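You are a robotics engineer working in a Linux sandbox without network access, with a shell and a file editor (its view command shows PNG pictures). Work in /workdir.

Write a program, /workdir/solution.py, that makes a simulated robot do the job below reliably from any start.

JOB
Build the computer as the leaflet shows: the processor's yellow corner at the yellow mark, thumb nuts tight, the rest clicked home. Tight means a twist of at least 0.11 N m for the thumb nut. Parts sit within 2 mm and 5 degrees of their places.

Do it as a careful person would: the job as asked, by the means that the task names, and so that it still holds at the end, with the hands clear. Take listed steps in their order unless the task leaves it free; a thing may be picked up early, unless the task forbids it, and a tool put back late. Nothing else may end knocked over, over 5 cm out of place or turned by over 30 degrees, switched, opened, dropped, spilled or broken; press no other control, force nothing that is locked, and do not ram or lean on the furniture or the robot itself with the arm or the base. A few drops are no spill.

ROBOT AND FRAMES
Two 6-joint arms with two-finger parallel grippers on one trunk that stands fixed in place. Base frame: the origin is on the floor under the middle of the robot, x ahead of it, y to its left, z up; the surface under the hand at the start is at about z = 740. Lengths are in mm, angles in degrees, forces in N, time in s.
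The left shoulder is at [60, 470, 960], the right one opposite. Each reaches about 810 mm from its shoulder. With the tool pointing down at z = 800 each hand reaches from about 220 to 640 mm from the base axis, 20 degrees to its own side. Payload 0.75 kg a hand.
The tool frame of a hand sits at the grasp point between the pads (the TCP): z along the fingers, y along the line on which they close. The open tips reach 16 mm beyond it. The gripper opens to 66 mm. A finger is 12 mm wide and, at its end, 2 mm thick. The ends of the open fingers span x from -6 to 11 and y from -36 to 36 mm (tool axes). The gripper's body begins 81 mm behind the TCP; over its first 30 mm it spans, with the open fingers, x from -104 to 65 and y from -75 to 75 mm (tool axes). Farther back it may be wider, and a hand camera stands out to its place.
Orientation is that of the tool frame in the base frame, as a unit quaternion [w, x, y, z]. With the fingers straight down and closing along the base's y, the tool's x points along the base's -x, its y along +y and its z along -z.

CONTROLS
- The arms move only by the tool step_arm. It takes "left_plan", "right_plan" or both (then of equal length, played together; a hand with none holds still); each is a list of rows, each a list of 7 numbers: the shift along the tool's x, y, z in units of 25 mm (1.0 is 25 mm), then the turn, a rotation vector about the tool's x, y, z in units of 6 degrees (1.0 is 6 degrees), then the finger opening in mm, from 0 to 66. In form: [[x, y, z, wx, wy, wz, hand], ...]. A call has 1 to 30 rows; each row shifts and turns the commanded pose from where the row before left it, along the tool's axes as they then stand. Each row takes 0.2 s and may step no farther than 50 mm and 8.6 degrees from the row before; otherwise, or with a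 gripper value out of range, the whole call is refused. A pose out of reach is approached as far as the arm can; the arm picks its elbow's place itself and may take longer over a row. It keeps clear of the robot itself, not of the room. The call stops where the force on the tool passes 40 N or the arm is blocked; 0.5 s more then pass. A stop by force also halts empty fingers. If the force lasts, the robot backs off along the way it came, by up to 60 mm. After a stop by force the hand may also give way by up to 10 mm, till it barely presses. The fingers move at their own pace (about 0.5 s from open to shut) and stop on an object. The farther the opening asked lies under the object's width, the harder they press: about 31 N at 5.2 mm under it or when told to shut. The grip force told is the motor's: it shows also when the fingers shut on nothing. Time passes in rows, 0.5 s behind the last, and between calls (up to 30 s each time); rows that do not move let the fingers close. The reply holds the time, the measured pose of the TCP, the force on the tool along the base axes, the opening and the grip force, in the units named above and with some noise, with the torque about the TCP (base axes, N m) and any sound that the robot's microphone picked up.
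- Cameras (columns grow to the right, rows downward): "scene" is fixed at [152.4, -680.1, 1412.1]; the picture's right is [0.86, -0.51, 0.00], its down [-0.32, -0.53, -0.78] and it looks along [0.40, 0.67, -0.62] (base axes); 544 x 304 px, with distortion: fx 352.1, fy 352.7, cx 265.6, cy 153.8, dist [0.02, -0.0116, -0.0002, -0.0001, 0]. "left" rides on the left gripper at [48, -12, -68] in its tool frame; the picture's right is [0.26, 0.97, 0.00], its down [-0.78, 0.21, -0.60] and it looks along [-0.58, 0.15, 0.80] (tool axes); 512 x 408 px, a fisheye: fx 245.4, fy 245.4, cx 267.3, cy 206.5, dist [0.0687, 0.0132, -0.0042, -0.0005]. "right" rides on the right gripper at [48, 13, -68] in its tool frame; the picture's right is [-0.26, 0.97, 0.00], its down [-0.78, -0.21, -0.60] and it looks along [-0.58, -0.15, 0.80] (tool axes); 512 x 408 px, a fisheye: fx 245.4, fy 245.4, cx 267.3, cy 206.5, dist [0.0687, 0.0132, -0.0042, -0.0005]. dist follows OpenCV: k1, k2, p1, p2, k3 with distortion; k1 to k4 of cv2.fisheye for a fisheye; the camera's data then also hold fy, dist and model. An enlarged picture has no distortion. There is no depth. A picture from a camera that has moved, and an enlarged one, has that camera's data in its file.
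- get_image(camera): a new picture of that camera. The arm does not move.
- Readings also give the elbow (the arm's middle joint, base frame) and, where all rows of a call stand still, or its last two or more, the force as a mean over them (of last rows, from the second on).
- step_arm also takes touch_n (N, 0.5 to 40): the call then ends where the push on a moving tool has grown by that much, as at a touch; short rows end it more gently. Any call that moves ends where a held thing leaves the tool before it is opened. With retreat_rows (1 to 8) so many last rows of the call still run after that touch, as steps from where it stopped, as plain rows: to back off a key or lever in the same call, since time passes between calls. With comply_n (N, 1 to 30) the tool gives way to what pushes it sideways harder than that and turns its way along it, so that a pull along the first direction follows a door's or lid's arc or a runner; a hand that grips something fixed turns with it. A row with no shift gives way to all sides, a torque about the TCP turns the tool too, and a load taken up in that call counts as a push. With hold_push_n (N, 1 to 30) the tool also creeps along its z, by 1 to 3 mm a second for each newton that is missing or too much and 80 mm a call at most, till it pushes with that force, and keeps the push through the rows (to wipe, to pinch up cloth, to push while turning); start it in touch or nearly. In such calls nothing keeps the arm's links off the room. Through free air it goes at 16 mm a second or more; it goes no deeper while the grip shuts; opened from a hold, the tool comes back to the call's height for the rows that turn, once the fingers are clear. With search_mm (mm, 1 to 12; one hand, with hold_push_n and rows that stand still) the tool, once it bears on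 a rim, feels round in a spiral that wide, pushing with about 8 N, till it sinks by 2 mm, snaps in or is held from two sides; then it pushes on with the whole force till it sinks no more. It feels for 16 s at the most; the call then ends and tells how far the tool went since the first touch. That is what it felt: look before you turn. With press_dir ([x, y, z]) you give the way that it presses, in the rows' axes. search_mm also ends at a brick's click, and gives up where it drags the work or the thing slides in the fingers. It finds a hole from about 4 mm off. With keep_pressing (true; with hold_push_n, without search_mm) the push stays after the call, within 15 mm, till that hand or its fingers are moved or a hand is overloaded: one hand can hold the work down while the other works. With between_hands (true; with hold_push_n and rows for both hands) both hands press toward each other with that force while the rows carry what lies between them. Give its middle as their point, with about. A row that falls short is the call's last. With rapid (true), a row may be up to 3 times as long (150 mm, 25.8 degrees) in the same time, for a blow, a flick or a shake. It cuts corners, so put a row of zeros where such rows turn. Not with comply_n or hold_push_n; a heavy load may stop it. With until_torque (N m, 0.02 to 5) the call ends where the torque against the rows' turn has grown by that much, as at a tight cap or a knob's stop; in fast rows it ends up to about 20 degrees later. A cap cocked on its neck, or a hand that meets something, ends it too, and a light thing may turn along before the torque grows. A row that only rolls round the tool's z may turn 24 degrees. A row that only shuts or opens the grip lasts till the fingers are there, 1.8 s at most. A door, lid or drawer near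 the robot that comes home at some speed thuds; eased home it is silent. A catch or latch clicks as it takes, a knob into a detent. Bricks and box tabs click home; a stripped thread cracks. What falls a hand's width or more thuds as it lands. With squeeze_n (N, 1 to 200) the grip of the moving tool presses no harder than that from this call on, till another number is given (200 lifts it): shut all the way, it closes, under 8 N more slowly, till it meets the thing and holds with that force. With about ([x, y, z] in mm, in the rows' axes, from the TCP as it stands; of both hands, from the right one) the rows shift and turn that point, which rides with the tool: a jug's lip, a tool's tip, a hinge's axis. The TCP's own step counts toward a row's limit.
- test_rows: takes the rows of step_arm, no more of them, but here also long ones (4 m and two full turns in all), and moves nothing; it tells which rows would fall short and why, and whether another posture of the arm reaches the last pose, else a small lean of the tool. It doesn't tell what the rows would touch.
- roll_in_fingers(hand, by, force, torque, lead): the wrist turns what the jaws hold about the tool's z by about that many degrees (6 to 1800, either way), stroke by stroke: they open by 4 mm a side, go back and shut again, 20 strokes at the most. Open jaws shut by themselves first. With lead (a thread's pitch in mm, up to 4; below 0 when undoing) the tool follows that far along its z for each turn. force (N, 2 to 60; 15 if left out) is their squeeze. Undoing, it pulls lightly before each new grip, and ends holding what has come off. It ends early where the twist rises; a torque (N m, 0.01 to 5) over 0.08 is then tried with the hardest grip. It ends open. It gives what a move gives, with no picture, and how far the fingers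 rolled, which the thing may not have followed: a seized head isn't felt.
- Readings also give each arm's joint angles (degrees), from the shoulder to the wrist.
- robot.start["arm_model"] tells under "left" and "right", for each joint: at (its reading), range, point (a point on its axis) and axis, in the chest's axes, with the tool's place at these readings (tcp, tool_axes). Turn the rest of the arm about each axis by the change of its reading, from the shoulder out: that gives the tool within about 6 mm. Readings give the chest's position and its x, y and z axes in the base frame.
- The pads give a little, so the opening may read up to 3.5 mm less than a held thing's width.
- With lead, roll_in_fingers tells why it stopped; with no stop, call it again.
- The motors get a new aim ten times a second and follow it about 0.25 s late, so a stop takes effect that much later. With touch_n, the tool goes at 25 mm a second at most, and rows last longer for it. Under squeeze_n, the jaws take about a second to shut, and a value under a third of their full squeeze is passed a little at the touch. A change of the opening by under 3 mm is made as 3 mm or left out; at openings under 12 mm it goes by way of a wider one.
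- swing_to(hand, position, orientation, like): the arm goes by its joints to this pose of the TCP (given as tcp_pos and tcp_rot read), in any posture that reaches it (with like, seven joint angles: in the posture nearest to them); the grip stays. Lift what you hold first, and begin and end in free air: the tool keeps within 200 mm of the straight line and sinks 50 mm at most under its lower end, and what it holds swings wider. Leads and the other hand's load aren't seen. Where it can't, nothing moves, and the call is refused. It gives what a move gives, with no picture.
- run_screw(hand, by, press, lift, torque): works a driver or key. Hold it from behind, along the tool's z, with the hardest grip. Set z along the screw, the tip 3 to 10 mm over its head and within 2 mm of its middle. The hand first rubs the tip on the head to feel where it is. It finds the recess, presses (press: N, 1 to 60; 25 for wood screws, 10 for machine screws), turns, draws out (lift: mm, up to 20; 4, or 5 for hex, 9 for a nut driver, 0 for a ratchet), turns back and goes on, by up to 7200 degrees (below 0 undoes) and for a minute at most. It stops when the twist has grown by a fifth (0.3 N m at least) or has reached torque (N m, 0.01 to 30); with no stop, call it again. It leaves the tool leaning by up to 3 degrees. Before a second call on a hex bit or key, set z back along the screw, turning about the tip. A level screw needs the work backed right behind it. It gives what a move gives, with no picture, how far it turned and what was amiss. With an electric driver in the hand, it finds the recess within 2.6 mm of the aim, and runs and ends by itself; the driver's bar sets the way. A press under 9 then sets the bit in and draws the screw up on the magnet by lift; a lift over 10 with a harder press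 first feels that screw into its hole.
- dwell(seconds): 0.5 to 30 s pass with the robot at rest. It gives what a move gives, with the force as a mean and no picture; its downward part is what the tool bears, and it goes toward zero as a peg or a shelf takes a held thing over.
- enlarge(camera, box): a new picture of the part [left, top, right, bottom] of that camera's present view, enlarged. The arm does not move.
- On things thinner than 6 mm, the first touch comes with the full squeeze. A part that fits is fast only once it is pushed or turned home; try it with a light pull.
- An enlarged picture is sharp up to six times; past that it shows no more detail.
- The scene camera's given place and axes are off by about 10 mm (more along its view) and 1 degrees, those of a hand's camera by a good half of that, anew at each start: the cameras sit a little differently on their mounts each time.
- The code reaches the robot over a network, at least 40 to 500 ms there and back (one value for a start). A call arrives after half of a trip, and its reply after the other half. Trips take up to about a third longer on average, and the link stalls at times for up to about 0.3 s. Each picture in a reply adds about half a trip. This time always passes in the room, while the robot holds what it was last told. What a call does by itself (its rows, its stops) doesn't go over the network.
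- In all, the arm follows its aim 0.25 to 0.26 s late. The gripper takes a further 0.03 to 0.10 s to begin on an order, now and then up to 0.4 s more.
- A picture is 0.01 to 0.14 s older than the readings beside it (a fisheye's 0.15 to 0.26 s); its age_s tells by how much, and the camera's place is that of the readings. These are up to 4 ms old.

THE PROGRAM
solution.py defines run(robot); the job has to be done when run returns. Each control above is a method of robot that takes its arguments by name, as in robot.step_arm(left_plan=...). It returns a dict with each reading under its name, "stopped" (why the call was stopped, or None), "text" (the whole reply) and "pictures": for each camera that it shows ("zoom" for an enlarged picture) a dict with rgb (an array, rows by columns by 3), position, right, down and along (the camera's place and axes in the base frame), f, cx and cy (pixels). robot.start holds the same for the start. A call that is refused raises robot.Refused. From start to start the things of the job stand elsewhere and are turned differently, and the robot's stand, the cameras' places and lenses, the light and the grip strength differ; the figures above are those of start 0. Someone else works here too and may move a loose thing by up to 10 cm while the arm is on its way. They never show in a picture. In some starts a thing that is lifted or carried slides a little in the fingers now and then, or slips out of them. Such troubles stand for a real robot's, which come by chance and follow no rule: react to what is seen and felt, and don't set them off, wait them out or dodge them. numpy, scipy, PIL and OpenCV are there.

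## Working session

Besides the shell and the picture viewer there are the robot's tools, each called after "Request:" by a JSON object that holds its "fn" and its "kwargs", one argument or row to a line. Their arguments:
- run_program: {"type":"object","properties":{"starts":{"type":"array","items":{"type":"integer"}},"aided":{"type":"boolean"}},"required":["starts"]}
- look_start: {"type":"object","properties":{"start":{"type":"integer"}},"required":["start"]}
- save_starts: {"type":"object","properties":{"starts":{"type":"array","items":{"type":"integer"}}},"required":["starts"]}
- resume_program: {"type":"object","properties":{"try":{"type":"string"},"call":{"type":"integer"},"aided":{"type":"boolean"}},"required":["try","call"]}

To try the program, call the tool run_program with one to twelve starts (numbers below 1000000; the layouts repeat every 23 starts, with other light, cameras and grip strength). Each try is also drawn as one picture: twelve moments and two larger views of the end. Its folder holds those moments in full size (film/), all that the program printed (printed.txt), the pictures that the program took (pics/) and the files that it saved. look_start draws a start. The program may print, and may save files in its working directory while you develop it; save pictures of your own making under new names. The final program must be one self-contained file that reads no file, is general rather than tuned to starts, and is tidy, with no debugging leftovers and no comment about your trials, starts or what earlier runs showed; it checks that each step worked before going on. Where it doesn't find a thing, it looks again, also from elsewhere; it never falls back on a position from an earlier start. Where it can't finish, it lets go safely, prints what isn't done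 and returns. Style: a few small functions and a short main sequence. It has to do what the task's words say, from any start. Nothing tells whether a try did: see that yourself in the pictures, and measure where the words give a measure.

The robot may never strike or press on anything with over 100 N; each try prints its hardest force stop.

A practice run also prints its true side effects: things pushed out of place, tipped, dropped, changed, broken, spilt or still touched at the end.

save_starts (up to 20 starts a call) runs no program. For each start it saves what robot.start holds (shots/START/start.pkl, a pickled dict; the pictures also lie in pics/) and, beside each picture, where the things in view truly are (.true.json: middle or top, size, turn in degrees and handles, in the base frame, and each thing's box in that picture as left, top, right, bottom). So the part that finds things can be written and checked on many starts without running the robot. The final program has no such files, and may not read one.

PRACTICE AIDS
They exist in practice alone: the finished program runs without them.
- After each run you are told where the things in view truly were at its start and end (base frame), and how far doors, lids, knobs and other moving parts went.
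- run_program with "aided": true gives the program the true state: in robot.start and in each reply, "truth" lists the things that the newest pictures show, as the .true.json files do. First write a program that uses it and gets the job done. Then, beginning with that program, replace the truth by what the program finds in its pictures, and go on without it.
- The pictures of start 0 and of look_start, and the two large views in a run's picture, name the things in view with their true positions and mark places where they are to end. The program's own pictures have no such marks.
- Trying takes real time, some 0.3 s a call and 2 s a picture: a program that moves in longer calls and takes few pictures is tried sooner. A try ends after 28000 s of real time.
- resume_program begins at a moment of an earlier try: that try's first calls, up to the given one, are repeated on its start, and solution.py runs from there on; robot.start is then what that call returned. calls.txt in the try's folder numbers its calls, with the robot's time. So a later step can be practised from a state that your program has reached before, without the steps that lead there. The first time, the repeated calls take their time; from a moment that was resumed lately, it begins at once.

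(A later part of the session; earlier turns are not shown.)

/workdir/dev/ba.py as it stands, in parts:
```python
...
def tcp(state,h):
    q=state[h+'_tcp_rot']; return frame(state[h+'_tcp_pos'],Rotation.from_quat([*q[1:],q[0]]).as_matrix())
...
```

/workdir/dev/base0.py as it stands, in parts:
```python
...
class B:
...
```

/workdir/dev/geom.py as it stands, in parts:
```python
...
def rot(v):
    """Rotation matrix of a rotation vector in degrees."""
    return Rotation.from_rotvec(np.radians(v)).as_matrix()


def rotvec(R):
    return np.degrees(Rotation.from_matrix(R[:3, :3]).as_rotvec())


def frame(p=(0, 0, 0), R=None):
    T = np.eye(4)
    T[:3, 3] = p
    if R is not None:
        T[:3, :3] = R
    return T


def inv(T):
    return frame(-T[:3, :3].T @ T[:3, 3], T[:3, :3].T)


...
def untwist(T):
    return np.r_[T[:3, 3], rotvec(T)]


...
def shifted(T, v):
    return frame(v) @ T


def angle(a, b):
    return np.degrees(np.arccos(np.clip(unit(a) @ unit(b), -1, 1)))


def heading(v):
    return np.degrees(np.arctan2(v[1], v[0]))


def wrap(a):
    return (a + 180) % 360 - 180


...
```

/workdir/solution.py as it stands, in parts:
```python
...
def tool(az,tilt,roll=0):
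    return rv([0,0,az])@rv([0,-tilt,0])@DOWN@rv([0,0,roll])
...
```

View /workdir/v/a.png

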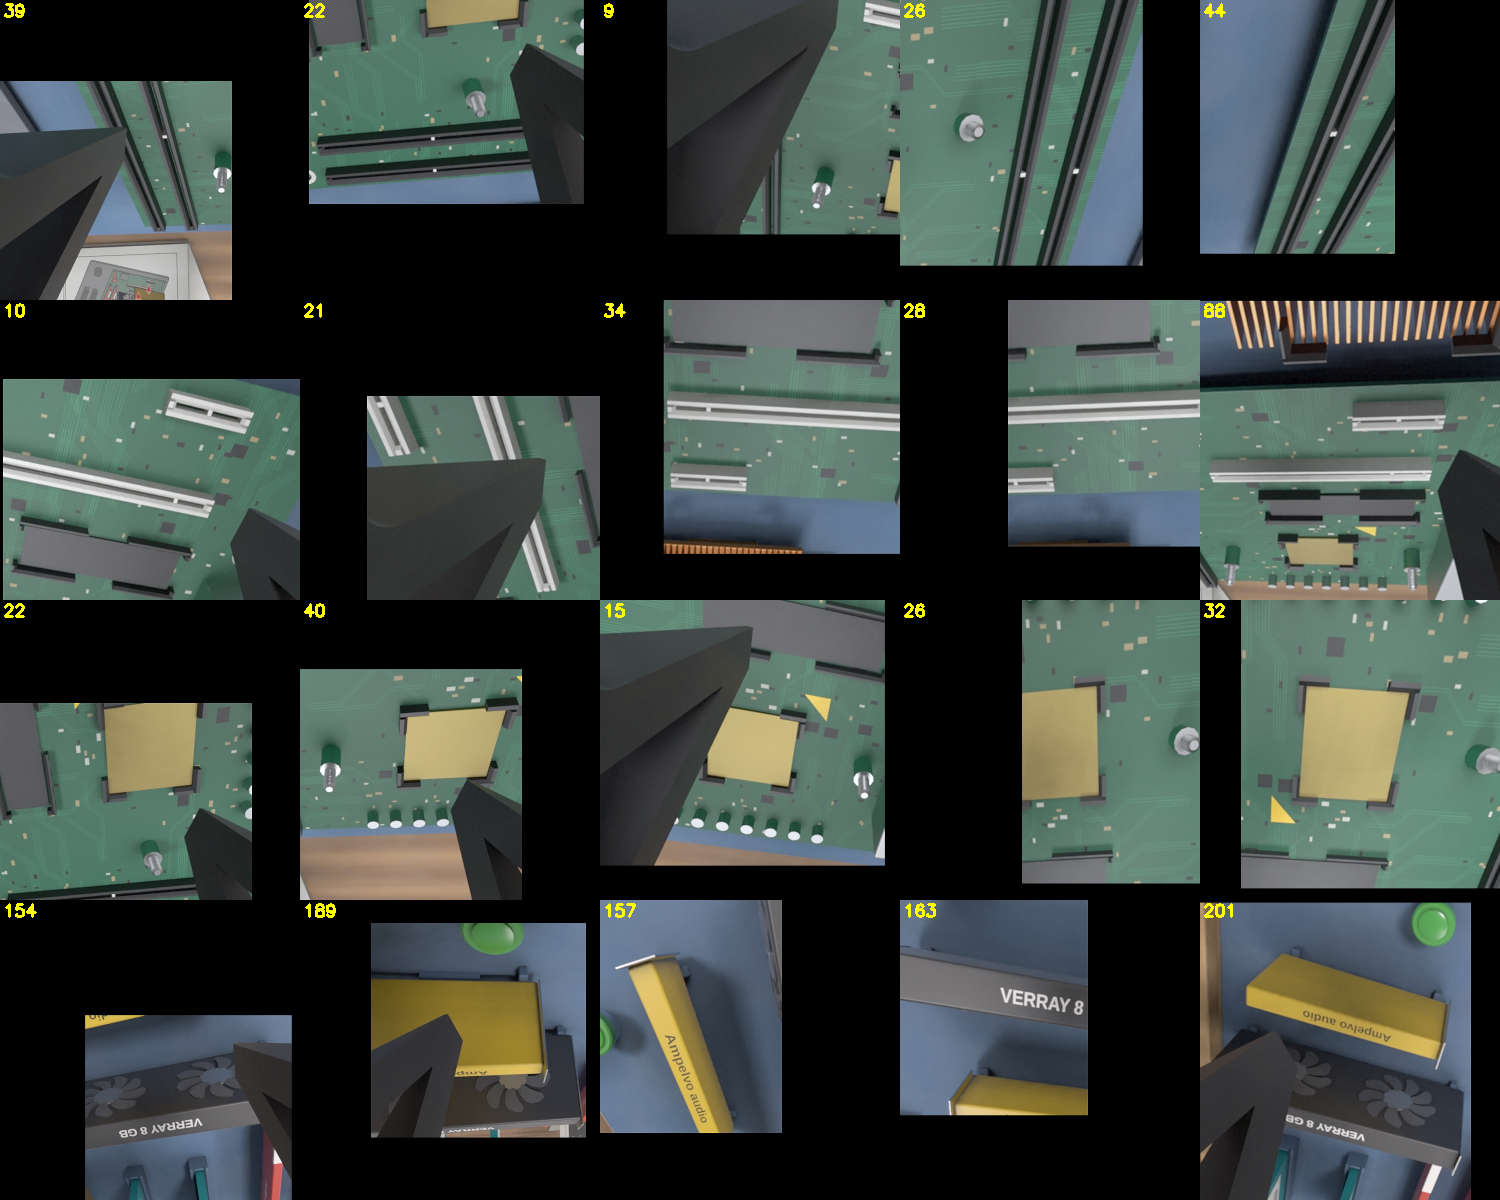

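```bash
cd /workdir/dev; cat > t13.py <<'E'
exec(open('/workdir/dev/ba.py').read())
S=pickle.load(open('/workdir/runs/007_start29/shots.pkl','rb')); HE=pickle.load(open('he29.pkl','rb')); P=pickle.load(open('poses29.pkl','rb'))
print(S[0]['position'],S[0]['right'],S[0].keys())
def chain(h,q):
    T=frame((60,470 if h=='left' else -470,960)); out=[]
    for a,ax,link in zip(q,(Z,Y,Y,Z,Y,Z),((0,0,0),(60,0,300),(0,0,300),(0,0,0),(0,0,0),(0,0,200))):
        out.append((T[:3,3].copy(),T[:3,:3]@ax)); T=T@frame((0,0,0),rot(ax*a))@frame(link)
    return T,out
def jac(h,q):
    T,o=chain(h,q); return np.array([np.r_[np.radians(np.cross(a,T[:3,3]-p)),a] for p,a in o]).T
def diff(A,B): return np.r_[A[:3,3]-B[:3,3],rotvec(A@inv(B))]
if __name__=='__main__':
  for i in range(0,len(S),6):
    h=S[i]['cam']; st=S[i]['state']; s=-1 if h=='left' else 1; r=np.array(st[h+'_joint angles']); q=r[[0,1,3,4,5,6]]*[s,1,1,s,1,s]
    T=tcp(st,h); Tt=P[i]@inv(HE[h]); J=jac(h,q); w=np.r_[st[h+'_force'],np.array(st[h+'_moment'])*1000]
    tau=(J[:3].T@w[:3]*180/np.pi+J[3:].T@w[3:])/1000
    print(h[0],q.round(0),diff(T,chain(h,q)[0])[:3].round(1),diff(Tt,T).round(1),np.linalg.solve(J,diff(Tt,T)).round(2),tau.round(2))
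E
python3 t13.py
```

```text
[340.8 217.8 954.4] [ 0.27  0.96 -0.04] dict_keys(['position', 'right', 'down', 'along', 'f', 'cx', 'cy', 'fy', 'dist', 'model', 'age_s', 'rgb', 'cam', 'box', 'tag', 'state'])
l [-39.  15. 103.   2.  52. -10.] [-0.5  0.5 -0. ] [ 1.3  2.3 -2.4  2.2  0.4 -1.7] [-0.19  1.   -1.19  1.43  1.87  0.92] [-0.23  0.08 -0.58 -0.08 -0.38  0.  ]
l [-26.  28.  90.  -0.  63. -26.] [0.2 0.4 0.4] [ 0.5  1.6 -1.6  1.9  0.9 -1.8] [-0.37  1.05 -1.47  1.49  2.02  0.71] [ 0.22  0.08  0.99  0.1   0.69 -0.  ]
l [-18.  33.  82.  -0.  64. -18.] [-0.1 -0.2  0.6] [ 0.1  0.9 -1.7  1.9  1.2 -1.6] [-0.49  1.17 -1.75  1.62  2.28  0.44] [-0.18  0.2   0.35 -0.12  0.18 -0.06]
l [-20.  42.  65.  -0.  72.  91.] [-0.2  0.2  0.9] [ 0.9  1.7 -1.8  1.7  0.7 -1.6] [-0.31  1.12 -1.72  1.43  1.82  0.87] [-0.21  0.22  0.74 -0.09  0.52  0.02]
l [-22.  44.  63.   1.  73. 175.] [-0.1  0.6  0.7] [ 1.4  1.1 -2.   1.4  0.7 -1.6] [-0.23  1.25 -1.95  1.11  1.85  1.07] [ 0.14 -0.14  0.21  0.    0.29 -0.04]
l [-19.  42.  67.  -0.  71. 171.] [-0.3  0.3  0.3] [ 1.4  1.  -1.7  1.5  0.9 -1.6] [-0.29  1.35 -2.17  1.23  2.18  0.87] [ 0.24 -0.13 -0.99  0.11 -0.75  0.03]
l [-26.  31.  90.   4.  39.  -9.] [-0.5  0.7  0.2] [ 0.8 -0.  -3.6  2.1  0.7 -1.7] [-0.33  1.11 -1.59  1.4   2.03  0.85] [-0.16  0.02 -0.01 -0.01  0.01  0.02]
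l [-39.  50.  54.   8.  57. -21.] [-0.1  0.1  1. ] [ 1.4  1.2  0.   2.6  1.4 -1. ] [-0.08  2.17 -4.68  0.46  5.08  1.55] [-0.2  -0.08  0.62 -0.07  0.57  0.02]
l [-41.  40.  68.   0.  62.  -2.] [0.1 0.4 0.1] [ 0.7  2.4 -2.6  2.2  0.3 -1.5] [-0.19  1.12 -1.73  1.35  2.29  0.86] [-0.09  0.05 -0.95 -0.08 -0.78 -0.06]
l [-42.  26.  99.  -0.  55. -42.] [-0.2  0.3  0.3] [ 1.   2.3 -2.   2.   0.7 -1.8] [-0.17  1.08 -1.44  1.31  2.23  0.86] [-0.2   0.21 -0.48 -0.11 -0.37 -0.03]
l [-56.  26. 102.  20.  37. -50.] [0.3 0.  1.1] [ 2.9  2.4 -3.   2.4 -0.3 -1.4] [-0.03  0.96 -1.13  1.14  1.85  1.19] [-0.07 -0.74 -0.66  0.09 -0.19  0.04]
l [-26.  14. 114.  -0.  52. -25.] [-0.3  0.5  0. ] [ 0.3  1.7 -1.6  1.8  1.  -2. ] [-0.41  1.01 -1.19  1.57  1.87  0.6 ] [-0.06  0.01 -0.53  0.01 -0.33  0.04]
l [-26.  16. 111.  -0.  53.  64.] [-0.6  0.1  0.5] [ 1.1  2.4 -1.6  1.7  0.7 -2. ] [-0.26  0.89 -1.04  1.58  1.53  0.79] [-0.13 -0.06  0.33 -0.07  0.24 -0.01]
l [-25.  16. 112.  -0.  52. 146.] [-1.   0.1  0.1] [ 2.1  2.  -1.3  1.5  0.8 -1.9] [-0.12  1.02 -1.31  1.25  1.66  1.02] [ 0.1  -0.04 -0.69  0.04 -0.45 -0.02]
l [-33.   5. 138.  41.  10. -52.] [-0.6  0.1  0.2] [ 3.5  1.4 -3.2  2.5  0.1 -1.4] [-0.18  1.13 -1.19  0.54  1.75  1.68] [ 0.1  -0.38 -0.51  0.06 -0.12  0.03]
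l [-61.  40.  75.   2.  55. -12.] [-0.6  0.5  0.1] [ 2.4  3.2 -3.3  2.2 -0.5 -1.7] [-0.05  0.94 -1.25  1.39  1.92  1.14] [-0.21  0.14  0.79 -0.09  0.54 -0.01]
l [-32.  -4. 116.  -0.  68.  -2.] [-0.7  0.2  0.3] [ 1.2  2.8 -0.9  2.1  0.7 -1.6] [-0.35  1.08 -1.06  1.52  1.73  0.67] [-0.08 -0.15 -0.82 -0.07 -0.45  0.01]
r [46. 35. 74. -0. 62.  1.] [-0.2 -0.3  0.2] [ 0.6  1.7 -2.4 -2.8 -2.5  1.6] [ 1.44  0.66 -0.71 -4.16  0.31  1.14] [-0.02  0.19  0.69  0.02  0.47  0.01]
r [40. 39. 76. -2. 55. 11.] [-0.3 -0.3 -0.1] [-0.1  2.4 -2.3 -3.  -2.   1.9] [ 1.49  0.71 -0.81 -4.25  0.54  1.38] [ 0.04 -0.08  0.02  0.02 -0.   -0.01]
r [ 39.  48.  59. -15.  52.  36.] [-0.1 -0.5  0.4] [-0.1  6.2  0.1 -3.1 -2.2  1.4] [ 1.55  1.01 -1.48 -4.33  0.97  1.21] [-0.57 -0.03  0.63 -0.11  0.56 -0.03]
r [33. 43. 67.  1. 50. 88.] [-0.5 -0.4  0.5] [-0.7  5.1 -2.1 -3.1 -1.7  1.6] [ 1.53  0.8  -1.16 -4.23  0.61  1.41] [-0.    0.14 -0.63 -0.05 -0.54 -0.05]
r [26. 47. 53. -0. 80.  5.] [-0.3 -0.3  0.8] [ 0.8  0.6 -2.3 -3.7 -1.6  1. ] [ 1.46  0.57 -0.6  -4.05  0.23  1.12] [ 0.17 -0.12  0.17  0.08  0.23  0.02]
r [ 26.  48.  55.  -0.  77. -95.] [-0.2 -0.3  0.7] [ 1.3  0.1 -1.9 -4.  -1.7  1.3] [ 1.52  0.64 -0.83 -4.45  0.4   1.27] [-0.02 -0.06  0.2  -0.02  0.21  0.01]
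r [14. 40. 56.  0. 84.  4.] [-0.1 -0.5  0.4] [ 0.2  0.7 -0.7 -4.1 -0.8  0.7] [ 1.61  0.33 -0.46 -4.17  0.37  1.35] [-0.1   0.38 -0.26 -0.04 -0.42 -0.05]
r [16. 36. 64.  0. 80. 96.] [-0.4  0.1  0.6] [ 1.1  1.1 -1.  -3.7 -0.9  0.9] [ 1.54  0.42 -0.55 -3.85  0.22  1.27] [ 0.07  0.08 -0.8   0.01 -0.73 -0.02]
r [ 20.  11. 107.  -0.  62.  20.] [-0.7 -0.   0.3] [ 0.6 -0.7 -1.  -3.5 -1.   2.2] [ 1.78  0.28 -0.18 -4.17  0.14  1.58] [ 0.39 -0.21 -0.39  0.22 -0.17  0.03]
r [ 19.  16. 100.  -0.  64. 109.] [-0.5 -0.4  0.1] [ 1.5 -0.1 -1.5 -3.4 -1.1  2.1] [ 1.64  0.37 -0.25 -3.93 -0.1   1.26] [ 0.21 -0.02  0.55  0.09  0.38 -0.02]
r [ 18.  16.  99.   1.  64. 175.] [-0.6 -0.1  0.3] [ 2.5 -0.9 -0.8 -3.2 -1.1  1.9] [ 1.41  0.36 -0.41 -3.77 -0.07  1.11] [ 0.09 -0.12  0.06  0.02  0.11  0.01]
r [50. 34. 88.  0. 58. 50.] [-0.4 -0.   0.5] [ 1.1  1.  -2.9 -2.5 -2.6  2.5] [ 1.52  0.68 -0.62 -4.24  0.18  1.31] [-0.36  0.27  0.72 -0.15  0.43  0.01]
r [ 43.  22. 109.  -0.  49.  42.] [-0.3 -0.   0.5] [ 1.7  0.7 -2.8 -2.6 -2.   2.7] [ 1.58  0.75 -0.58 -4.35  0.14  1.72] [-0.02 -0.2  -0.81 -0.01 -0.41 -0.  ]
r [ 45.  14. 134. -54.   3.  58.] [-0.6 -0.4 -0.1] [-4.4  7.6 -1.7 -1.7 -1.1  3.7] [ 1.53  0.58 -0.61 -1.18  0.66 -1.7 ] [ 0.07 -0.09 -0.66 -0.02 -0.18 -0.01]
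r [ 36.   2. 146. -70.   8.  85.] [-0.4 -0.2  0.3] [-1.5  8.5 -0.7 -1.8 -0.9  3.6] [ 1.87  0.66 -0.58 -2.44  0.75 -0.08] [ 0.26  0.21  0.01  0.01 -0.17 -0.  ]
r [ 54.  25. 114. -30.  14.  41.] [-0.5 -0.8  0.3] [-4.   7.7 -1.9 -1.8 -1.7  3.3] [ 1.41  0.79 -0.9  -3.71  0.74  0.71] [ 0.14 -0.01  0.37  0.03  0.12 -0.  ]
r [ 32.  -3. 115.   0.  69.   2.] [-0.1  0.1  0.5] [ 2.3 -2.2 -0.8 -3.4 -2.   1.8] [ 1.94  0.28 -0.17 -4.28  0.01  1.76] [ 0.16  0.42  0.38  0.14 -0.02  0.04]
```

```bash
cd /workdir/dev; cat > kin.py <<'E'


# ---------------------------------------------------------------- arm kinematics

SHOULDER = {'left': np.array([60.0, 470, 960]), 'right': np.array([60.0, -470, 960])}
SIGNS = {'left': np.array([-1, 1, 1, -1, 1, -1]), 'right': np.ones(6)}
AXES = (Z, Y, Y, Z, Y, Z)
LINKS = np.array([(0, 0, 0), (60, 0, 300), (0, 0, 300), (0, 0, 0), (0, 0, 0), (0, 0, 199.7)])
LOWEST, HIGHEST = np.array([-170, -100, 11.4, -170, -100, -172]), np.array([170, 68, 175, 170, 122, 172])


def chain(side, q):
    """The frame of each joint, and last that of the tool."""
    frames = [frame(SHOULDER[side])]
    for turn, axis, link in zip(q, AXES, LINKS):
        R = rot(axis * turn)
        frames.append(frames[-1] @ frame(R @ link, R))
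    return frames


def forward(side, q):
    return chain(side, q)[-1]


def jacobian(side, q):
    """Shift (mm) and turn (degrees) of the tool per degree of each joint."""
    *joints, tool = chain(side, q)
    axes = np.array([T[:3, :3] @ axis for T, axis in zip(joints, AXES)])
    arms = tool[:3, 3] - np.array([T[:3, 3] for T in joints])
    return np.hstack([np.radians(np.cross(axes, arms)), axes]).T


def stretch(side, T):
    """How far the wrist is from the shoulder; the arm is straight at 606 mm."""
    return np.linalg.norm(T[:3, 3] - LINKS[5, 2] * T[:3, 2] - SHOULDER[side])


def inverse(side, T, near=None):
    """Joint angles for a tool pose: with the wrist bent down, or else closest to `near`."""
    w = T[:3, 3] - LINKS[5, 2] * T[:3, 2] - SHOULDER[side]
    upper, fore, crank = np.hypot(60, 300), 300, heading((300, 60))
    bend = np.arccos(np.clip((w @ w - upper ** 2 - fore ** 2) / (2 * upper * fore), -1, 1))
    lift = heading((w[2], np.hypot(w[0], w[1]))) - heading((upper + fore * np.cos(bend), fore * np.sin(bend)))
    q = [heading(w), lift - crank, np.degrees(bend) + crank]
    M = (rot(Z * q[0]) @ rot(Y * (q[1] + q[2]))).T @ T[:3, :3]
    roll, pitch, spin = heading(M[:2, 2]), angle(M[:, 2], Z), heading((-M[2, 0], M[2, 1]))
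    options = [np.array([*q, roll, pitch, spin]), np.array([*q, roll + 180, -pitch, spin + 180])]
    if near is None:
        return options[0]
    return min((near + wrap(option - near) for option in options), key=lambda option: np.abs(option - near).sum())


def gap(A, B):
    """Shift and turn, along the base axes, that lead from pose B to pose A."""
    return np.r_[A[:3, 3] - B[:3, 3], rotvec(A[:3, :3] @ B[:3, :3].T)]


def between(A, B, share):
    d = gap(B, A) * share
    return frame(A[:3, 3] + d[:3], rot(d[3:]) @ A[:3, :3])


def aimed(azimuth, tilt, roll=0):
    """Tool orientation whose fingers lean by `tilt` from straight down toward `azimuth`."""
    return rot(Z * azimuth) @ rot(Y * (180 - tilt)) @ rot(Z * roll)
E
cat > e4.py <<'E'
import pickle,time
np.set_printoptions(precision=2,suppress=True,linewidth=200)
class A:
    def __init__(s,robot,h): s.robot=robot; s.h=h; s.take(robot.start); s.cmd=s.T.copy(); s.g=66; s.log=[]
    def take(s,r):
        s.r=r; h=s.h; q=r[h+'_tcp_rot']; s.T=frame(r[h+'_tcp_pos'],Rotation.from_quat([*q[1:],q[0]]).as_matrix())
        s.qr=np.array(r[h+'_joint angles'])[[0,1,3,4,5,6]]*SIGNS[h]; s.q=inverse(h,s.T,s.qr)
    def rep(s,tag):
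        e=inverse(s.h,s.cmd,s.q)-s.q; s.log.append((tag,s.q.copy(),e,s.r[s.h+'_force'],s.r[s.h+'_moment'],s.qr.copy()))
        print(tag,'t%.1f'%s.r['time_s'],s.q.round(1),'e',e,'d',gap(s.cmd,s.T)[:3].round(1),s.r[s.h+'_force'],s.r['stopped'] or '')
    def swing(s,T,tag='swing'):
        q=Rotation.from_matrix(T[:3,:3]).as_quat(); like=np.insert(inverse(s.h,T)*SIGNS[s.h],2,0)
        s.take(s.robot.swing_to(hand=s.h,position=T[:3,3].tolist(),orientation=[q[3],*q[:3]],like=like.tolist())); s.cmd=T; s.rep(tag)
    def to(s,T,n=1,tag='',still=0,**k):
        rows=[];c=s.cmd
        for i in range(n):
            nx=between(s.cmd,T,(i+1)/n); d=untwist(inv(c)@nx); rows.append([*map(float,d[:3]/25),*map(float,d[3:]/6),s.g]); c=nx
        rows+=[[0,0,0,0,0,0,s.g]]*still
        s.take(s.robot.step_arm(**{s.h+'_plan':rows},**k)); s.cmd=T; s.rep(tag)
def run(robot):
    a=A(robot,'left')
    T=frame((587,32,860),aimed(0,50)); a.swing(T); print(a.r['text'])
    a.to(T,tag='still',still=4)
    q0=inverse('left',T)
    for j in range(6):
        for d in (3,3.3,3.6,3,2.4,1.8,1.2,.6,0,-3,-3.3,0):
            q=q0.copy(); q[j]+=d; a.to(forward('left',q),2,tag='j%d %.1f'%(j,d))
    a.swing(shifted(T,(0,0,5))); a.swing(shifted(T,(0,5,5)))
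    T=frame((480,20,800),aimed(-40,5)); a.swing(T)
    a.g=0; a.to(T,tag='shut')
    for k in range(2):
        a.to(shifted(T,(0,0,-45)),6,tag='touch',touch_n=6); print(a.r['text'])
        a.cmd=a.T.copy(); a.to(a.cmd,tag='still',still=2)
        a.to(shifted(a.cmd,(0,0,-5)),1,tag='-5',still=2)
        a.to(shifted(a.cmd,(0,0,-5)),1,tag='-5',still=2)
        a.to(shifted(a.cmd,(0,0,35)),3,tag='up',still=2)
        a.swing(T)
    pickle.dump(a.log,open('log.pkl','wb'))
E
cat geom.py kin.py e4.py > ../solution.py
```

```text
(no output)
```

Request:
{"fn": "run_program", "kwargs": {
  "starts": [29]
}}

```text
start 29: the program ran to its end; ended at 109 s after 90 calls; force stops 0; side effects: none; picture: runs/009_start29/film.png
truly, at the start (base frame, mm): green motherboard middle [550.0, 270.0, 775.0], turned -90.0 degrees; processor middle [385.0, 190.0, 760.0], turned -90.0 degrees; copper cooler middle [385.0, 310.0, 766.0], turned -90.0 degrees; thumb nut middle [380.0, 115.0, 769.0], turned -90.0 degrees; thumb nut middle [380.0, 63.0, 769.0], turned -90.0 degrees; thumb nut middle [380.0, 11.0, 769.0], turned -90.0 degrees; thumb nut middle [318.0, -50.0, 753.0], turned -169.0 degrees; cooler fan middle [380.0, -110.0, 755.0], turned -90.0 degrees; purple heat sink middle [365.0, -205.0, 755.0], turned -90.0 degrees; memory stick middle [590.0, -215.0, 768.0], turned -90.0 degrees; memory stick middle [590.0, -260.0, 768.0], turned -90.0 degrees; graphics card middle [480.0, -337.0, 787.0], turned -90.0 degrees; sound card middle [415.0, -341.0, 780.0], turned -90.0 degrees; teal drive middle [610.0, -320.0, 798.0], turned -90.0 degrees; teal drive middle [610.0, -380.0, 798.0], turned -90.0 degrees; green power button middle [360.0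, -310.0, 761.0], turned -90.0 degrees
truly, at the end (base frame, mm): green motherboard middle [550.0, 270.0, 775.0], turned -90.0 degrees; processor middle [385.0, 190.0, 760.0], turned -90.0 degrees; copper cooler middle [385.0, 310.0, 766.0], turned -90.0 degrees; thumb nut middle [380.0, 115.0, 769.0], turned -90.0 degrees; thumb nut middle [380.0, 63.0, 769.0], turned -90.0 degrees; thumb nut middle [380.0, 11.0, 769.0], turned -90.0 degrees; thumb nut middle [317.0, -50.0, 753.0], turned 179.0 degrees; cooler fan middle [380.0, -110.0, 755.0], turned -90.0 degrees; purple heat sink middle [365.0, -205.0, 755.0], turned -90.0 degrees; memory stick middle [590.0, -215.0, 768.0], turned -90.0 degrees; memory stick middle [590.0, -260.0, 768.0], turned -90.0 degrees; graphics card middle [480.0, -337.0, 787.0], turned -90.0 degrees; sound card middle [415.0, -341.0, 780.0], turned -90.0 degrees; teal drive middle [610.0, -320.0, 798.0], turned -90.0 degrees; teal drive middle [610.0, -380.0, 798.0], turned -90.0 degrees; green power button middle [360.0, -310.0, 761.0], turned -90.0 degrees
w's line, as far along as the tool got
still t95.0 [-47.4  67.8  29.8   0.5  78.6  -7.3] e [-0.07  0.01  0.18  0.16  0.01 -0.2 ] d [-0.7  0.5 -1.1] [-0.7, 0.3, 0.4] 
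-5 t96.4 [-47.4  67.9  29.9   0.5  78.   -7.3] e [-0.07  0.31  0.19  0.16 -0.03 -0.14] d [-1.3  1.1 -4.3] [-0.4, 1.2, 0.9] 
-5 t97.7 [-47.5  68.2  29.6   0.6  77.8  -7.4] e [-0.    0.45  0.59 -0.01 -0.26 -0.05] d [-2.1  2.2 -7.9] [-1.5, 3.1, 4.8] 
up t99.5 [-47.4  68.   28.1   0.5  81.8  -7.4] e [-0.05 -1.85  0.31  0.08 -0.09 -0.06] d [ 2.8 -3.5 18. ] [0.7, -0.3, -1.5] 
swing t100.4 [-47.4  67.7  28.8   0.5  80.3  -7.4] e [ 0.26 -0.98 -0.78  0.12  0.02  0.12] d [ 6.3 -2.2 14.7] [-0.7, 1.3, 0.0] 
touch t102.3 [-47.4  68.1  29.7   0.5  78.2  -7.4] e [ 0.24  2.14 -0.21  0.12 -2.9   0.06] d [  4.7  -0.7 -21. ] [-1.6, 1.1, -0.7] stopped in row 4 (left hand): the force on the tool changed by as much as was asked; the commanded pose now lies on the row's line, as far along as the tool got
time_s: 102.3
left_tcp_pos: [475.3, 20.7, 776.0]
left_tcp_rot: [0.033, 0.343, 0.939, -0.012]
left_force: [-1.6, 1.1, -0.7]
left_moment: [-0.04, -0.05, 0.0]
left_grip_width: 0.0
left_grasp_force: 24.6
left_joint angles: [47.4, 68.2, 0.0, 29.7, -0.5, 78.2, 7.3]
left_elbow: [262.8, 249.0, 1016.2]
right_tcp_pos: [334.8, -250.3, 1074.3]
right_tcp_rot: [-0.01, -0.001, 1.0, -0.004]
right_force: [-0.7, 1.1, 0.2]
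right_moment: [-0.02, 0.02, 0.0]
right_grip_width: 65.9
right_grasp_force: 0.0
right_joint angles: [38.5, -0.6, 0.0, 88.1, 0.3, 93.8, 38.3]
right_elbow: [104.1, -435.1, 1261.1]
left joints allow a turn about the tool's z of: [180.0, -160.0]
chest position: [-0.2, 0.1, 960.0]
chest axes: [[1.0, 0.0, 0.0], [0.0, 1.0, 0.0], [0.0, 0.0, 1.0]]
stopped in row 4 (left hand): the force on the tool changed by as much as was asked; the commanded pose now lies on the row's line, as far along as the tool got
still t103.7 [-47.4  68.1  29.8   0.5  78.1  -7.4] e [-0.01  0.05 -0.08  0.    0.03 -0.01] d [ 0.  -0.1 -0.1] [-0.8, 1.0, -0.2] 
-5 t105.0 [-47.4  68.   30.1   0.5  77.5  -7.4] e [ 0.    0.58 -0.22 -0.01  0.16  0.  ] d [-1.   1.1 -5. ] [0.8, -1.3, 6.3] 
-5 t106.4 [-47.4  67.9  30.2   0.5  77.1  -7.4] e [ 0.02  1.05 -0.27 -0.01 -0.02  0.02] d [-1.4  1.8 -9.8] [0.2, 0.8, 8.2] 
up t108.1 [-47.4  66.8  30.    0.6  80.4  -7.4] e [ 0.   -0.34 -1.74 -0.04  0.89  0.02] d [ 3.2 -3.6 12.8] [2.7, -2.1, -1.2] 
swing t109.1 [-47.4  67.3  28.9   0.6  80.5  -7.3] e [ 0.23 -0.55 -0.96  0.07 -0.12  0.09] d [ 5.9 -2.5 11.2] [-3.6, 2.3, 1.0]
```

```bash
cd /workdir; grep -v -E '^(time_s|left|right|chest)' runs/009_start29/printed.txt | cut -c1-200 | head -90
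```

```text
swing t1.8 [-49.8  58.7  48.3  49.4  49.7 -74.2] e [ 0.29 -0.48 -1.27  0.57 -0.13 -0.47] d [ 6.9 -1.7 15.4] [-2.5, 2.9, 0.9] 
still t3.6 [-49.8  58.8  48.1  49.7  49.7 -74.3] e [ 0.28 -0.59 -1.06  0.31 -0.12 -0.37] d [ 6.  -1.5 14.8] [-1.6, 3.9, 1.0] 
j0 3.0 t4.7 [-46.5  58.8  48.   49.6  49.6 -74.3] e [ 0.04 -0.61 -0.91  0.41 -0.05 -0.41] d [ 4.1 -2.7 14.1] [-1.0, 1.7, 0.2] 
j0 3.3 t5.8 [-46.6  58.9  47.7  49.4  49.9 -74.3] e [ 0.38 -0.76 -0.66  0.53 -0.36 -0.36] d [ 6.5  0.1 14.6] [-3.0, 2.7, 0.9] 
j0 3.6 t7.0 [-46.3  58.9  47.8  49.6  49.6 -74.3] e [ 0.36 -0.74 -0.74  0.42 -0.1  -0.35] d [ 6.2  0.5 14.6] [-0.6, 0.6, 0.7] 
j0 3.0 t8.2 [-46.2  58.9  47.7  49.4  50.  -74.2] e [-0.26 -0.76 -0.62  0.53 -0.43 -0.49] d [ 1.9 -6.2 14.4] [-2.4, 2.3, 0.5] 
j0 2.4 t9.3 [-46.8  59.1  47.4  49.4  49.8 -74.4] e [-0.28 -0.95 -0.3   0.58 -0.27 -0.29] d [ 1.1 -5.2 14.5] [-1.3, 0.9, 0.8] 
j0 1.8 t10.4 [-47.4  59.1  47.5  49.6  49.7 -74.3] e [-0.28 -0.98 -0.42  0.35 -0.16 -0.35] d [ 0.9 -5.4 15.1] [0.2, -0.1, 0.6] 
j0 1.2 t11.6 [-48.   59.2  47.6  49.7  49.6 -74.6] e [-0.31 -1.03 -0.55  0.23 -0.07 -0.11] d [ 0.8 -6.  16.3] [1.5, -1.9, -0.1] 
j0 0.6 t12.7 [-48.5  59.1  48.1  49.8  49.2 -74.6] e [-0.36 -0.98 -1.02  0.13  0.29 -0.08] d [ 1.1 -6.6 18.4] [0.7, -0.8, 0.2] 
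j0 0.0 t13.9 [-49.3  59.2  47.8  49.6  49.8 -74.7] e [-0.24 -0.99 -0.75  0.38 -0.29  0.03] d [ 2.  -6.5 17.6] [-1.3, 1.8, -0.7] 
j0 -3.0 t15.0 [-52.5  59.2  47.9  49.9  49.4 -75.1] e [-0.01 -1.   -0.79  0.1   0.12  0.47] d [ 3.  -3.5 17.2] [1.3, -0.8, 0.5] 
j0 -3.3 t16.2 [-52.6  59.1  48.   50.   49.7 -75.1] e [-0.25 -0.96 -0.88 -0.04 -0.2   0.49] d [ 1.1 -6.9 17.2] [-0.9, 2.6, 0.1] 
j0 0.0 t17.3 [-49.6  59.1  47.9  49.9  49.6 -75.1] e [ 0.12 -0.98 -0.81  0.07 -0.07  0.42] d [ 4.2 -2.8 17.1] [0.6, 0.4, 0.1] 
j1 3.0 t18.4 [-49.6  61.6  48.   50.   49.4 -75.1] e [ 0.09 -0.47 -0.92 -0.01  0.09  0.42] d [ 3.8 -2.6 11.5] [-0.9, 2.7, 0.6] 
j1 3.3 t19.6 [-49.6  62.1  47.9  50.   49.7 -75.2] e [ 0.14 -0.62 -0.84 -0.07 -0.18  0.52] d [ 4.3 -3.2 12.7] [-2.3, 2.5, 1.6] 
j1 3.6 t20.7 [-49.6  62.4  47.9  49.8  49.6 -74.9] e [ 0.09 -0.66 -0.84  0.17 -0.03  0.27] d [ 4.4 -3.1 13.5] [-2.4, 2.9, 0.9] 
j1 3.0 t21.9 [-49.6  62.5  47.9  49.9  49.3 -74.9] e [ 0.13 -1.3  -0.83  0.11  0.28  0.23] d [ 5.3 -2.9 20.6] [1.4, -2.6, -0.8] 
j1 2.4 t23.0 [-49.6  62.4  48.   49.6  49.5 -74.6] e [ 0.09 -1.8  -0.91  0.38  0.04 -0.08] d [ 6.6 -5.1 27.6] [-0.7, 0.9, -0.1] 
j1 1.8 t24.1 [-49.6  62.3  48.   49.9  49.5 -74.6] e [ 0.09 -2.37 -0.93  0.04  0.03 -0.01] d [ 6.8 -6.3 33.7] [1.4, -1.1, -1.3] 
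j1 1.2 t25.3 [-49.6  62.   47.7  49.7  49.6 -74.6] e [ 0.09 -2.58 -0.63  0.26 -0.07 -0.05] d [ 6.6 -5.7 34.9] [1.6, -2.0, -1.3] 
j1 0.6 t26.4 [-49.6  61.3  47.8  49.2  49.7 -74.5] e [ 0.06 -2.5  -0.75  0.74 -0.15 -0.21] d [ 7.2 -5.9 35.7] [1.0, -0.6, -2.3] 
j1 0.0 t27.6 [-49.6  60.4  47.8  49.6  49.3 -74.5] e [ 0.08 -2.22 -0.73  0.32  0.21 -0.11] d [ 5.7 -3.9 31.4] [1.8, -1.9, -1.2] 
j1 -3.0 t28.7 [-49.6  57.2  48.1  49.7  49.2 -74.6] e [ 0.08 -2.06 -1.03  0.3   0.29 -0.05] d [ 5.1 -3.  31.8] [3.1, -3.2, -0.8] 
j1 -3.3 t29.8 [-49.6  57.   48.1  49.5  49.3 -74.5] e [ 0.08 -2.14 -1.04  0.46  0.21 -0.13] d [ 5.4 -3.1 33.1] [2.9, -3.0, -0.8] 
j1 0.0 t31.0 [-49.6  58.5  48.2  49.9  49.2 -74.7] e [ 0.08 -0.36 -1.17  0.08  0.3   0.07] d [ 3.8 -2.  12. ] [-1.9, 2.1, 0.9] 
j2 3.0 t32.1 [-49.6  58.7  50.9  50.   49.1 -75. ] e [ 0.08 -0.58 -0.79 -0.03  0.4   0.3 ] d [ 3.2 -1.3 11.6] [0.3, -0.2, 0.4] 
j2 3.3 t33.3 [-49.6  58.8  50.8  49.6  49.4 -75. ] e [ 0.09 -0.63 -0.47  0.34  0.09  0.34] d [ 3.3 -1.2 11. ] [-1.1, -0.6, 0.3] 
j2 3.6 t34.4 [-49.6  58.8  51.1  49.7  49.4 -74.9] e [ 0.1  -0.65 -0.42  0.26  0.11  0.25] d [ 3.2 -1.  10.6] [-1.0, 0.4, 1.2] 
j2 3.0 t35.5 [-49.6  59.   50.9  49.8  49.4 -74.7] e [ 0.09 -0.83 -0.8   0.14  0.11  0.05] d [ 4.1 -2.6 15. ] [0.3, -0.2, 0.5] 
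j2 2.4 t36.7 [-49.5  59.   50.6  49.8  49.2 -74.9] e [ 0.04 -0.82 -1.08  0.15  0.31  0.22] d [ 4.3 -3.1 16.7] [0.4, 0.8, -0.3] 
j2 1.8 t37.8 [-49.6  59.   49.9  49.7  49.6 -74.7] e [ 0.07 -0.86 -1.03  0.28 -0.04  0.06] d [ 4.8 -3.8 17.4] [-2.0, 2.7, 0.0] 
j2 1.2 t39.2 [-49.6  59.1  49.   49.7  49.6 -74.8] e [ 0.07 -0.91 -0.77  0.3  -0.08  0.13] d [ 4.2 -3.  16.3] [-0.4, -0.2, 0.1] 
j2 0.6 t40.3 [-49.6  59.   49.   49.6  49.5 -74.6] e [ 0.05 -0.87 -1.34  0.39  0.05 -0.04] d [ 5.5 -4.3 19.8] [-0.9, 1.5, 0.2] 
j2 0.0 t41.5 [-49.6  59.   47.9  49.5  49.8 -74.7] e [ 0.07 -0.83 -0.82  0.46 -0.29  0.01] d [ 4.5 -3.5 16.3] [-2.1, 2.5, 0.5] 
j2 -3.0 t42.6 [-49.6  58.9  45.1  49.4  49.7 -74.4] e [ 0.07 -0.78 -1.01  0.6  -0.14 -0.24] d [ 4.6 -2.8 17.5] [-2.5, 2.8, 1.5] 
j2 -3.3 t43.7 [-49.6  58.9  45.1  49.7  49.5 -74.7] e [ 0.07 -0.78 -1.33  0.3   0.04  0.01] d [ 4.6 -3.3 19. ] [-2.2, 1.5, 0.0] 
j2 0.0 t44.9 [-49.5  59.   47.3  49.7  49.6 -74.8] e [ 0.04 -0.79 -0.25  0.24 -0.04  0.13] d [ 2.3 -1.4 11.5] [0.9, -1.3, 0.6] 
j3 3.0 t46.0 [-49.5  59.   47.8  52.4  49.5 -74.8] e [ 0.04 -0.83 -0.71  0.53  0.05  0.11] d [ 3.7 -2.2 15.6] [1.5, -0.4, -0.1] 
j3 3.3 t47.1 [-49.5  59.   47.9  52.5  49.4 -74.8] e [ 0.04 -0.81 -0.8   0.78  0.09  0.18] d [ 4.3 -2.1 16.4] [-0.2, -1.0, 0.5] 
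j3 3.6 t48.3 [-49.6  59.1  47.7  52.7  49.6 -74.7] e [ 0.05 -0.92 -0.58  0.91 -0.1   0.04] d [ 4.3 -2.2 16.6] [0.6, -0.4, 0.7] 
j3 3.0 t49.5 [-49.6  59.1  47.9  53.   49.5 -74.8] e [ 0.05 -0.95 -0.78  0.01  0.06  0.12] d [ 3.3 -2.7 16.4] [1.0, -0.6, 0.7] 
j3 2.4 t50.7 [-49.6  59.1  48.   52.3  49.3 -75.1] e [ 0.05 -0.94 -0.95  0.03  0.24  0.42] d [ 3.7 -2.6 17.4] [1.1, -0.9, 1.0] 
j3 1.8 t51.8 [-49.5  58.9  48.3  51.6  49.4 -74.9] e [ 0.03 -0.78 -1.22  0.16  0.18  0.24] d [ 4.2 -3.5 17.6] [-2.0, 1.6, 0.0] 
j3 1.2 t53.0 [-49.6  59.   48.2  51.4  49.5 -75.1] e [ 0.07 -0.84 -1.12 -0.24  0.05  0.46] d [ 3.8 -3.7 16.9] [-1.0, 0.1, 0.0] 
j3 0.6 t54.2 [-49.6  59.1  48.4  50.9  49.2 -75. ] e [ 0.07 -0.97 -1.32 -0.32  0.38  0.32] d [ 4.2 -3.4 19.4] [0.6, -2.0, -1.0] 
j3 0.0 t55.3 [-49.5  59.   48.5  50.2  49.1 -75.1] e [ 0.03 -0.88 -1.43 -0.23  0.41  0.4 ] d [ 4.2 -3.8 19.2] [0.6, 0.4, 0.8] 
j3 -3.0 t56.5 [-49.5  59.1  48.4  47.2  49.3 -75. ] e [ 0.02 -0.89 -1.34 -0.2   0.19  0.29] d [ 4.2 -4.6 18.9] [-0.1, 0.5, -0.2] 
j3 -3.3 t57.7 [-49.6  59.1  48.3  46.8  49.4 -75. ] e [ 0.07 -0.95 -1.24 -0.13  0.17  0.37] d [ 4.6 -4.  19.1] [0.2, -0.6, -0.4] 
j3 0.0 t58.8 [-49.6  59.1  48.4  49.4  49.4 -74.9] e [ 0.07 -0.9  -1.34  0.59  0.15  0.21] d [ 5.8 -3.6 20.6] [0.5, -0.1, -0.5] 
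j4 3.0 t60.0 [-49.5  59.   48.5  49.7  51.9 -74.9] e [ 0.01 -0.83 -1.46  0.3   0.62  0.24] d [ 4.8 -3.  19.5] [-0.2, 0.6, -1.3] 
j4 3.3 t61.1 [-49.5  59.   48.6  49.7  52.  -74.9] e [ 0.01 -0.79 -1.56  0.23  0.86  0.27] d [ 4.7 -2.5 19.4] [1.1, -1.0, -0.8] 
j4 3.6 t62.3 [-49.6  59.   48.5  49.7  52.7 -75. ] e [ 0.05 -0.85 -1.43  0.25  0.41  0.32] d [ 5.1 -3.4 19.4] [-1.6, 1.1, 0.2] 
j4 3.0 t63.4 [-49.5  59.1  48.1  49.6  52.5 -74.8] e [ 0.04 -0.95 -1.02  0.35  0.    0.1 ] d [ 4.6 -3.7 18.5] [0.0, -0.8, 0.4] 
j4 2.4 t64.6 [-49.6  59.2  47.8  49.8  52.2 -74.8] e [ 0.06 -1.04 -0.67  0.22 -0.24  0.14] d [ 3.9 -3.5 17.1] [0.4, -0.9, 0.1] 
j4 1.8 t65.7 [-49.6  59.   48.1  49.7  51.2 -75. ] e [ 0.05 -0.88 -0.99  0.27  0.09  0.31] d [ 4.3 -3.2 17.3] [0.1, -0.1, 0.2] 
j4 1.2 t66.9 [-49.5  59.1  47.9  49.4  51.1 -74.5] e [ 0.02 -0.91 -0.79  0.61 -0.33 -0.14] d [ 4.5 -4.1 17.3] [-0.8, 0.0, 0.2] 
j4 0.6 t68.1 [-49.6  59.1  48.   50.   50.  -74.9] e [ 0.08 -0.97 -0.96 -0.04  0.17  0.21] d [ 3.9 -2.9 17.6] [1.5, -1.5, -0.1] 
j4 0.0 t69.2 [-49.5  59.   48.2  49.6  49.6 -74.6] e [ 0.03 -0.86 -1.14  0.37 -0.06 -0.01] d [ 4.7 -4.2 18.5] [-1.7, 1.4, 0.2] 
j4 -3.0 t70.4 [-49.6  59.1  48.   49.6  46.7 -74.6] e [ 0.05 -0.94 -0.87  0.35 -0.2  -0.04] d [ 4.3 -3.8 18. ] [-0.4, 0.0, 0.3] 
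j4 -3.3 t71.5 [-49.5  59.   48.2  49.5  46.2 -74.5] e [ 0.02 -0.8  -1.13  0.42 -0.   -0.11] d [ 4.5 -3.9 18.1] [-1.0, 2.6, -0.2] 
j4 0.0 t72.7 [-49.5  59.   48.1  49.6  48.8 -74.6] e [ 0.04 -0.85 -1.06  0.4   0.78 -0.05] d [ 4.1 -1.  17.4] [0.3, -0.9, 0.3] 
j5 3.0 t73.8 [-49.5  59.2  47.9  49.5  49.4 -72.3] e [ 0.04 -0.99 -0.78  0.44  0.18  0.6 ] d [ 4.  -2.4 17.6] [0.1, -0.2, -0.2] 
j5 3.3 t75.0 [-49.6  59.2  47.8  49.4  49.8 -71.4] e [ 0.06 -1.01 -0.68  0.53 -0.3   0.  ] d [ 4.4 -3.5 17.6] [-2.1, 3.9, 0.5] 
j5 3.6 t76.1 [-49.6  59.2  47.8  49.5  49.6 -71.3] e [ 0.05 -0.98 -0.74  0.5  -0.11  0.28] d [ 4.3 -3.1 17.6] [0.4, -0.9, 0.5] 
j5 3.0 t77.2 [-49.6  59.2  47.8  49.5  49.7 -71.3] e [ 0.06 -1.01 -0.7   0.51 -0.13 -0.34] d [ 4.3 -3.  17.6] [1.2, -1.0, -0.9] 
j5 2.4 t78.7 [-49.5  59.2  48.1  49.7  49.3 -72.3] e [ 0.01 -0.99 -0.98  0.29  0.28  0.04] d [ 4.  -3.  18.6] [0.2, -0.1, -0.7] 
j5 1.8 t79.8 [-49.5  59.2  48.   49.5  49.3 -72.1] e [-0.   -1.01 -0.91  0.51  0.22 -0.73] d [ 4.2 -3.  18.9] [1.2, -1.9, -0.4] 
j5 1.2 t81.0 [-49.5  59.2  48.1  50.   49.2 -73.4] e [ 0.01 -1.02 -1.04 -0.04  0.38 -0.01] d [ 3.6 -3.1 18.7] [1.4, -1.0, 0.5] 
j5 0.6 t82.1 [-49.5  59.1  48.2  49.6  49.4 -73.5] e [ 0.   -0.95 -1.15  0.35  0.17 -0.54] d [ 4.5 -3.8 19.5] [-0.7, 0.2, 0.3] 
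j5 0.0 t83.2 [-49.5  59.1  48.2  49.7  49.3 -74.4] e [ 0.01 -0.94 -1.17  0.23  0.23 -0.29] d [ 4.3 -3.7 19.2] [-0.1, -1.1, -0.2] 
j5 -3.0 t84.5 [-49.5  59.   48.1  49.8  49.5 -77.5] e [ 0.01 -0.88 -1.03  0.18  0.05 -0.13] d [ 3.9 -3.8 17.5] [0.5, 0.2, 1.0] 
j5 -3.3 t85.6 [-49.5  59.1  48.1  49.8  49.4 -77.6] e [ 0.   -0.88 -0.99  0.22  0.1  -0.33] d [ 3.8 -3.6 17.4] [-0.2, 0.7, 0.8] 
j5 0.0 t86.8 [-49.5  59.1  48.2  49.7  49.  -75.3] e [ 0.   -0.98 -1.1   0.3   0.51  0.66] d [ 4.1 -2.6 19.1] [1.2, -1.1, -0.2] 
swing t87.7 [-49.5  59.   48.1  49.2  49.7 -74.3] e [ 0.01 -1.29 -1.18  0.4   0.19  0.23] d [ 5.  -4.2 23.7] [-1.8, 1.8, 0.2] 
swing t88.7 [-49.5  59.   49.3  49.7  48.9 -74.4] e [ 0.28 -2.43 -0.15  0.57  0.01 -0.52] d [ 6.5 -1.  30.5] [2.8, -4.0, -1.9] 
swing t90.6 [-47.6  67.3  29.1   1.1  80.1  -7.7] e [ 0.45 -0.59 -1.1  -0.47  0.29  0.4 ] d [ 5.8 -1.5 12.2] [-1.8, 1.8, 1.0] 
shut t92.0 [-47.5  68.1  28.4   0.6  80.1  -7.4] e [ 0.31 -1.42 -0.45  0.06  0.23  0.18] d [ 6.1 -1.4 17.6] [2.4, -2.9, 0.4] 
touch t93.6 [-47.5  67.8  30.    0.6  78.6  -7.5] e [ 0.32  2.46 -0.44  0.01 -3.31  0.15] d [  5.9  -1.4 -23.1] [-3.1, 3.4, 0.3] stopped in row 3 (left hand): the force on the tool changed by as much 
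stopped in row 3 (left hand): the force on the tool changed by as much as was asked; the commanded pose now lies on the row's line, as far along as the tool got
still t95.0 [-47.4  67.8  29.8   0.5  78.6  -7.3] e [-0.07  0.01  0.18  0.16  0.01 -0.2 ] d [-0.7  0.5 -1.1] [-0.7, 0.3, 0.4] 
-5 t96.4 [-47.4  67.9  29.9   0.5  78.   -7.3] e [-0.07  0.31  0.19  0.16 -0.03 -0.14] d [-1.3  1.1 -4.3] [-0.4, 1.2, 0.9] 
-5 t97.7 [-47.5  68.2  29.6   0.6  77.8  -7.4] e [-0.    0.45  0.59 -0.01 -0.26 -0.05] d [-2.1  2.2 -7.9] [-1.5, 3.1, 4.8] 
up t99.5 [-47.4  68.   28.1   0.5  81.8  -7.4] e [-0.05 -1.85  0.31  0.08 -0.09 -0.06] d [ 2.8 -3.5 18. ] [0.7, -0.3, -1.5] 
swing t100.4 [-47.4  67.7  28.8   0.5  80.3  -7.4] e [ 0.26 -0.98 -0.78  0.12  0.02  0.12] d [ 6.3 -2.2 14.7] [-0.7, 1.3, 0.0] 
touch t102.3 [-47.4  68.1  29.7   0.5  78.2  -7.4] e [ 0.24  2.14 -0.21  0.12 -2.9   0.06] d [  4.7  -0.7 -21. ] [-1.6, 1.1, -0.7] stopped in row 4 (left hand): the force on the tool changed by as muc
stopped in row 4 (left hand): the force on the tool changed by as much as was asked; the commanded pose now lies on the row's line, as far along as the tool got
still t103.7 [-47.4  68.1  29.8   0.5  78.1  -7.4] e [-0.01  0.05 -0.08  0.    0.03 -0.01] d [ 0.  -0.1 -0.1] [-0.8, 1.0, -0.2] 
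-5 t105.0 [-47.4  68.   30.1   0.5  77.5  -7.4] e [ 0.    0.58 -0.22 -0.01  0.16  0.  ] d [-1.   1.1 -5. ] [0.8, -1.3, 6.3] 
-5 t106.4 [-47.4  67.9  30.2   0.5  77.1  -7.4] e [ 0.02  1.05 -0.27 -0.01 -0.02  0.02] d [-1.4  1.8 -9.8] [0.2, 0.8, 8.2] 
```

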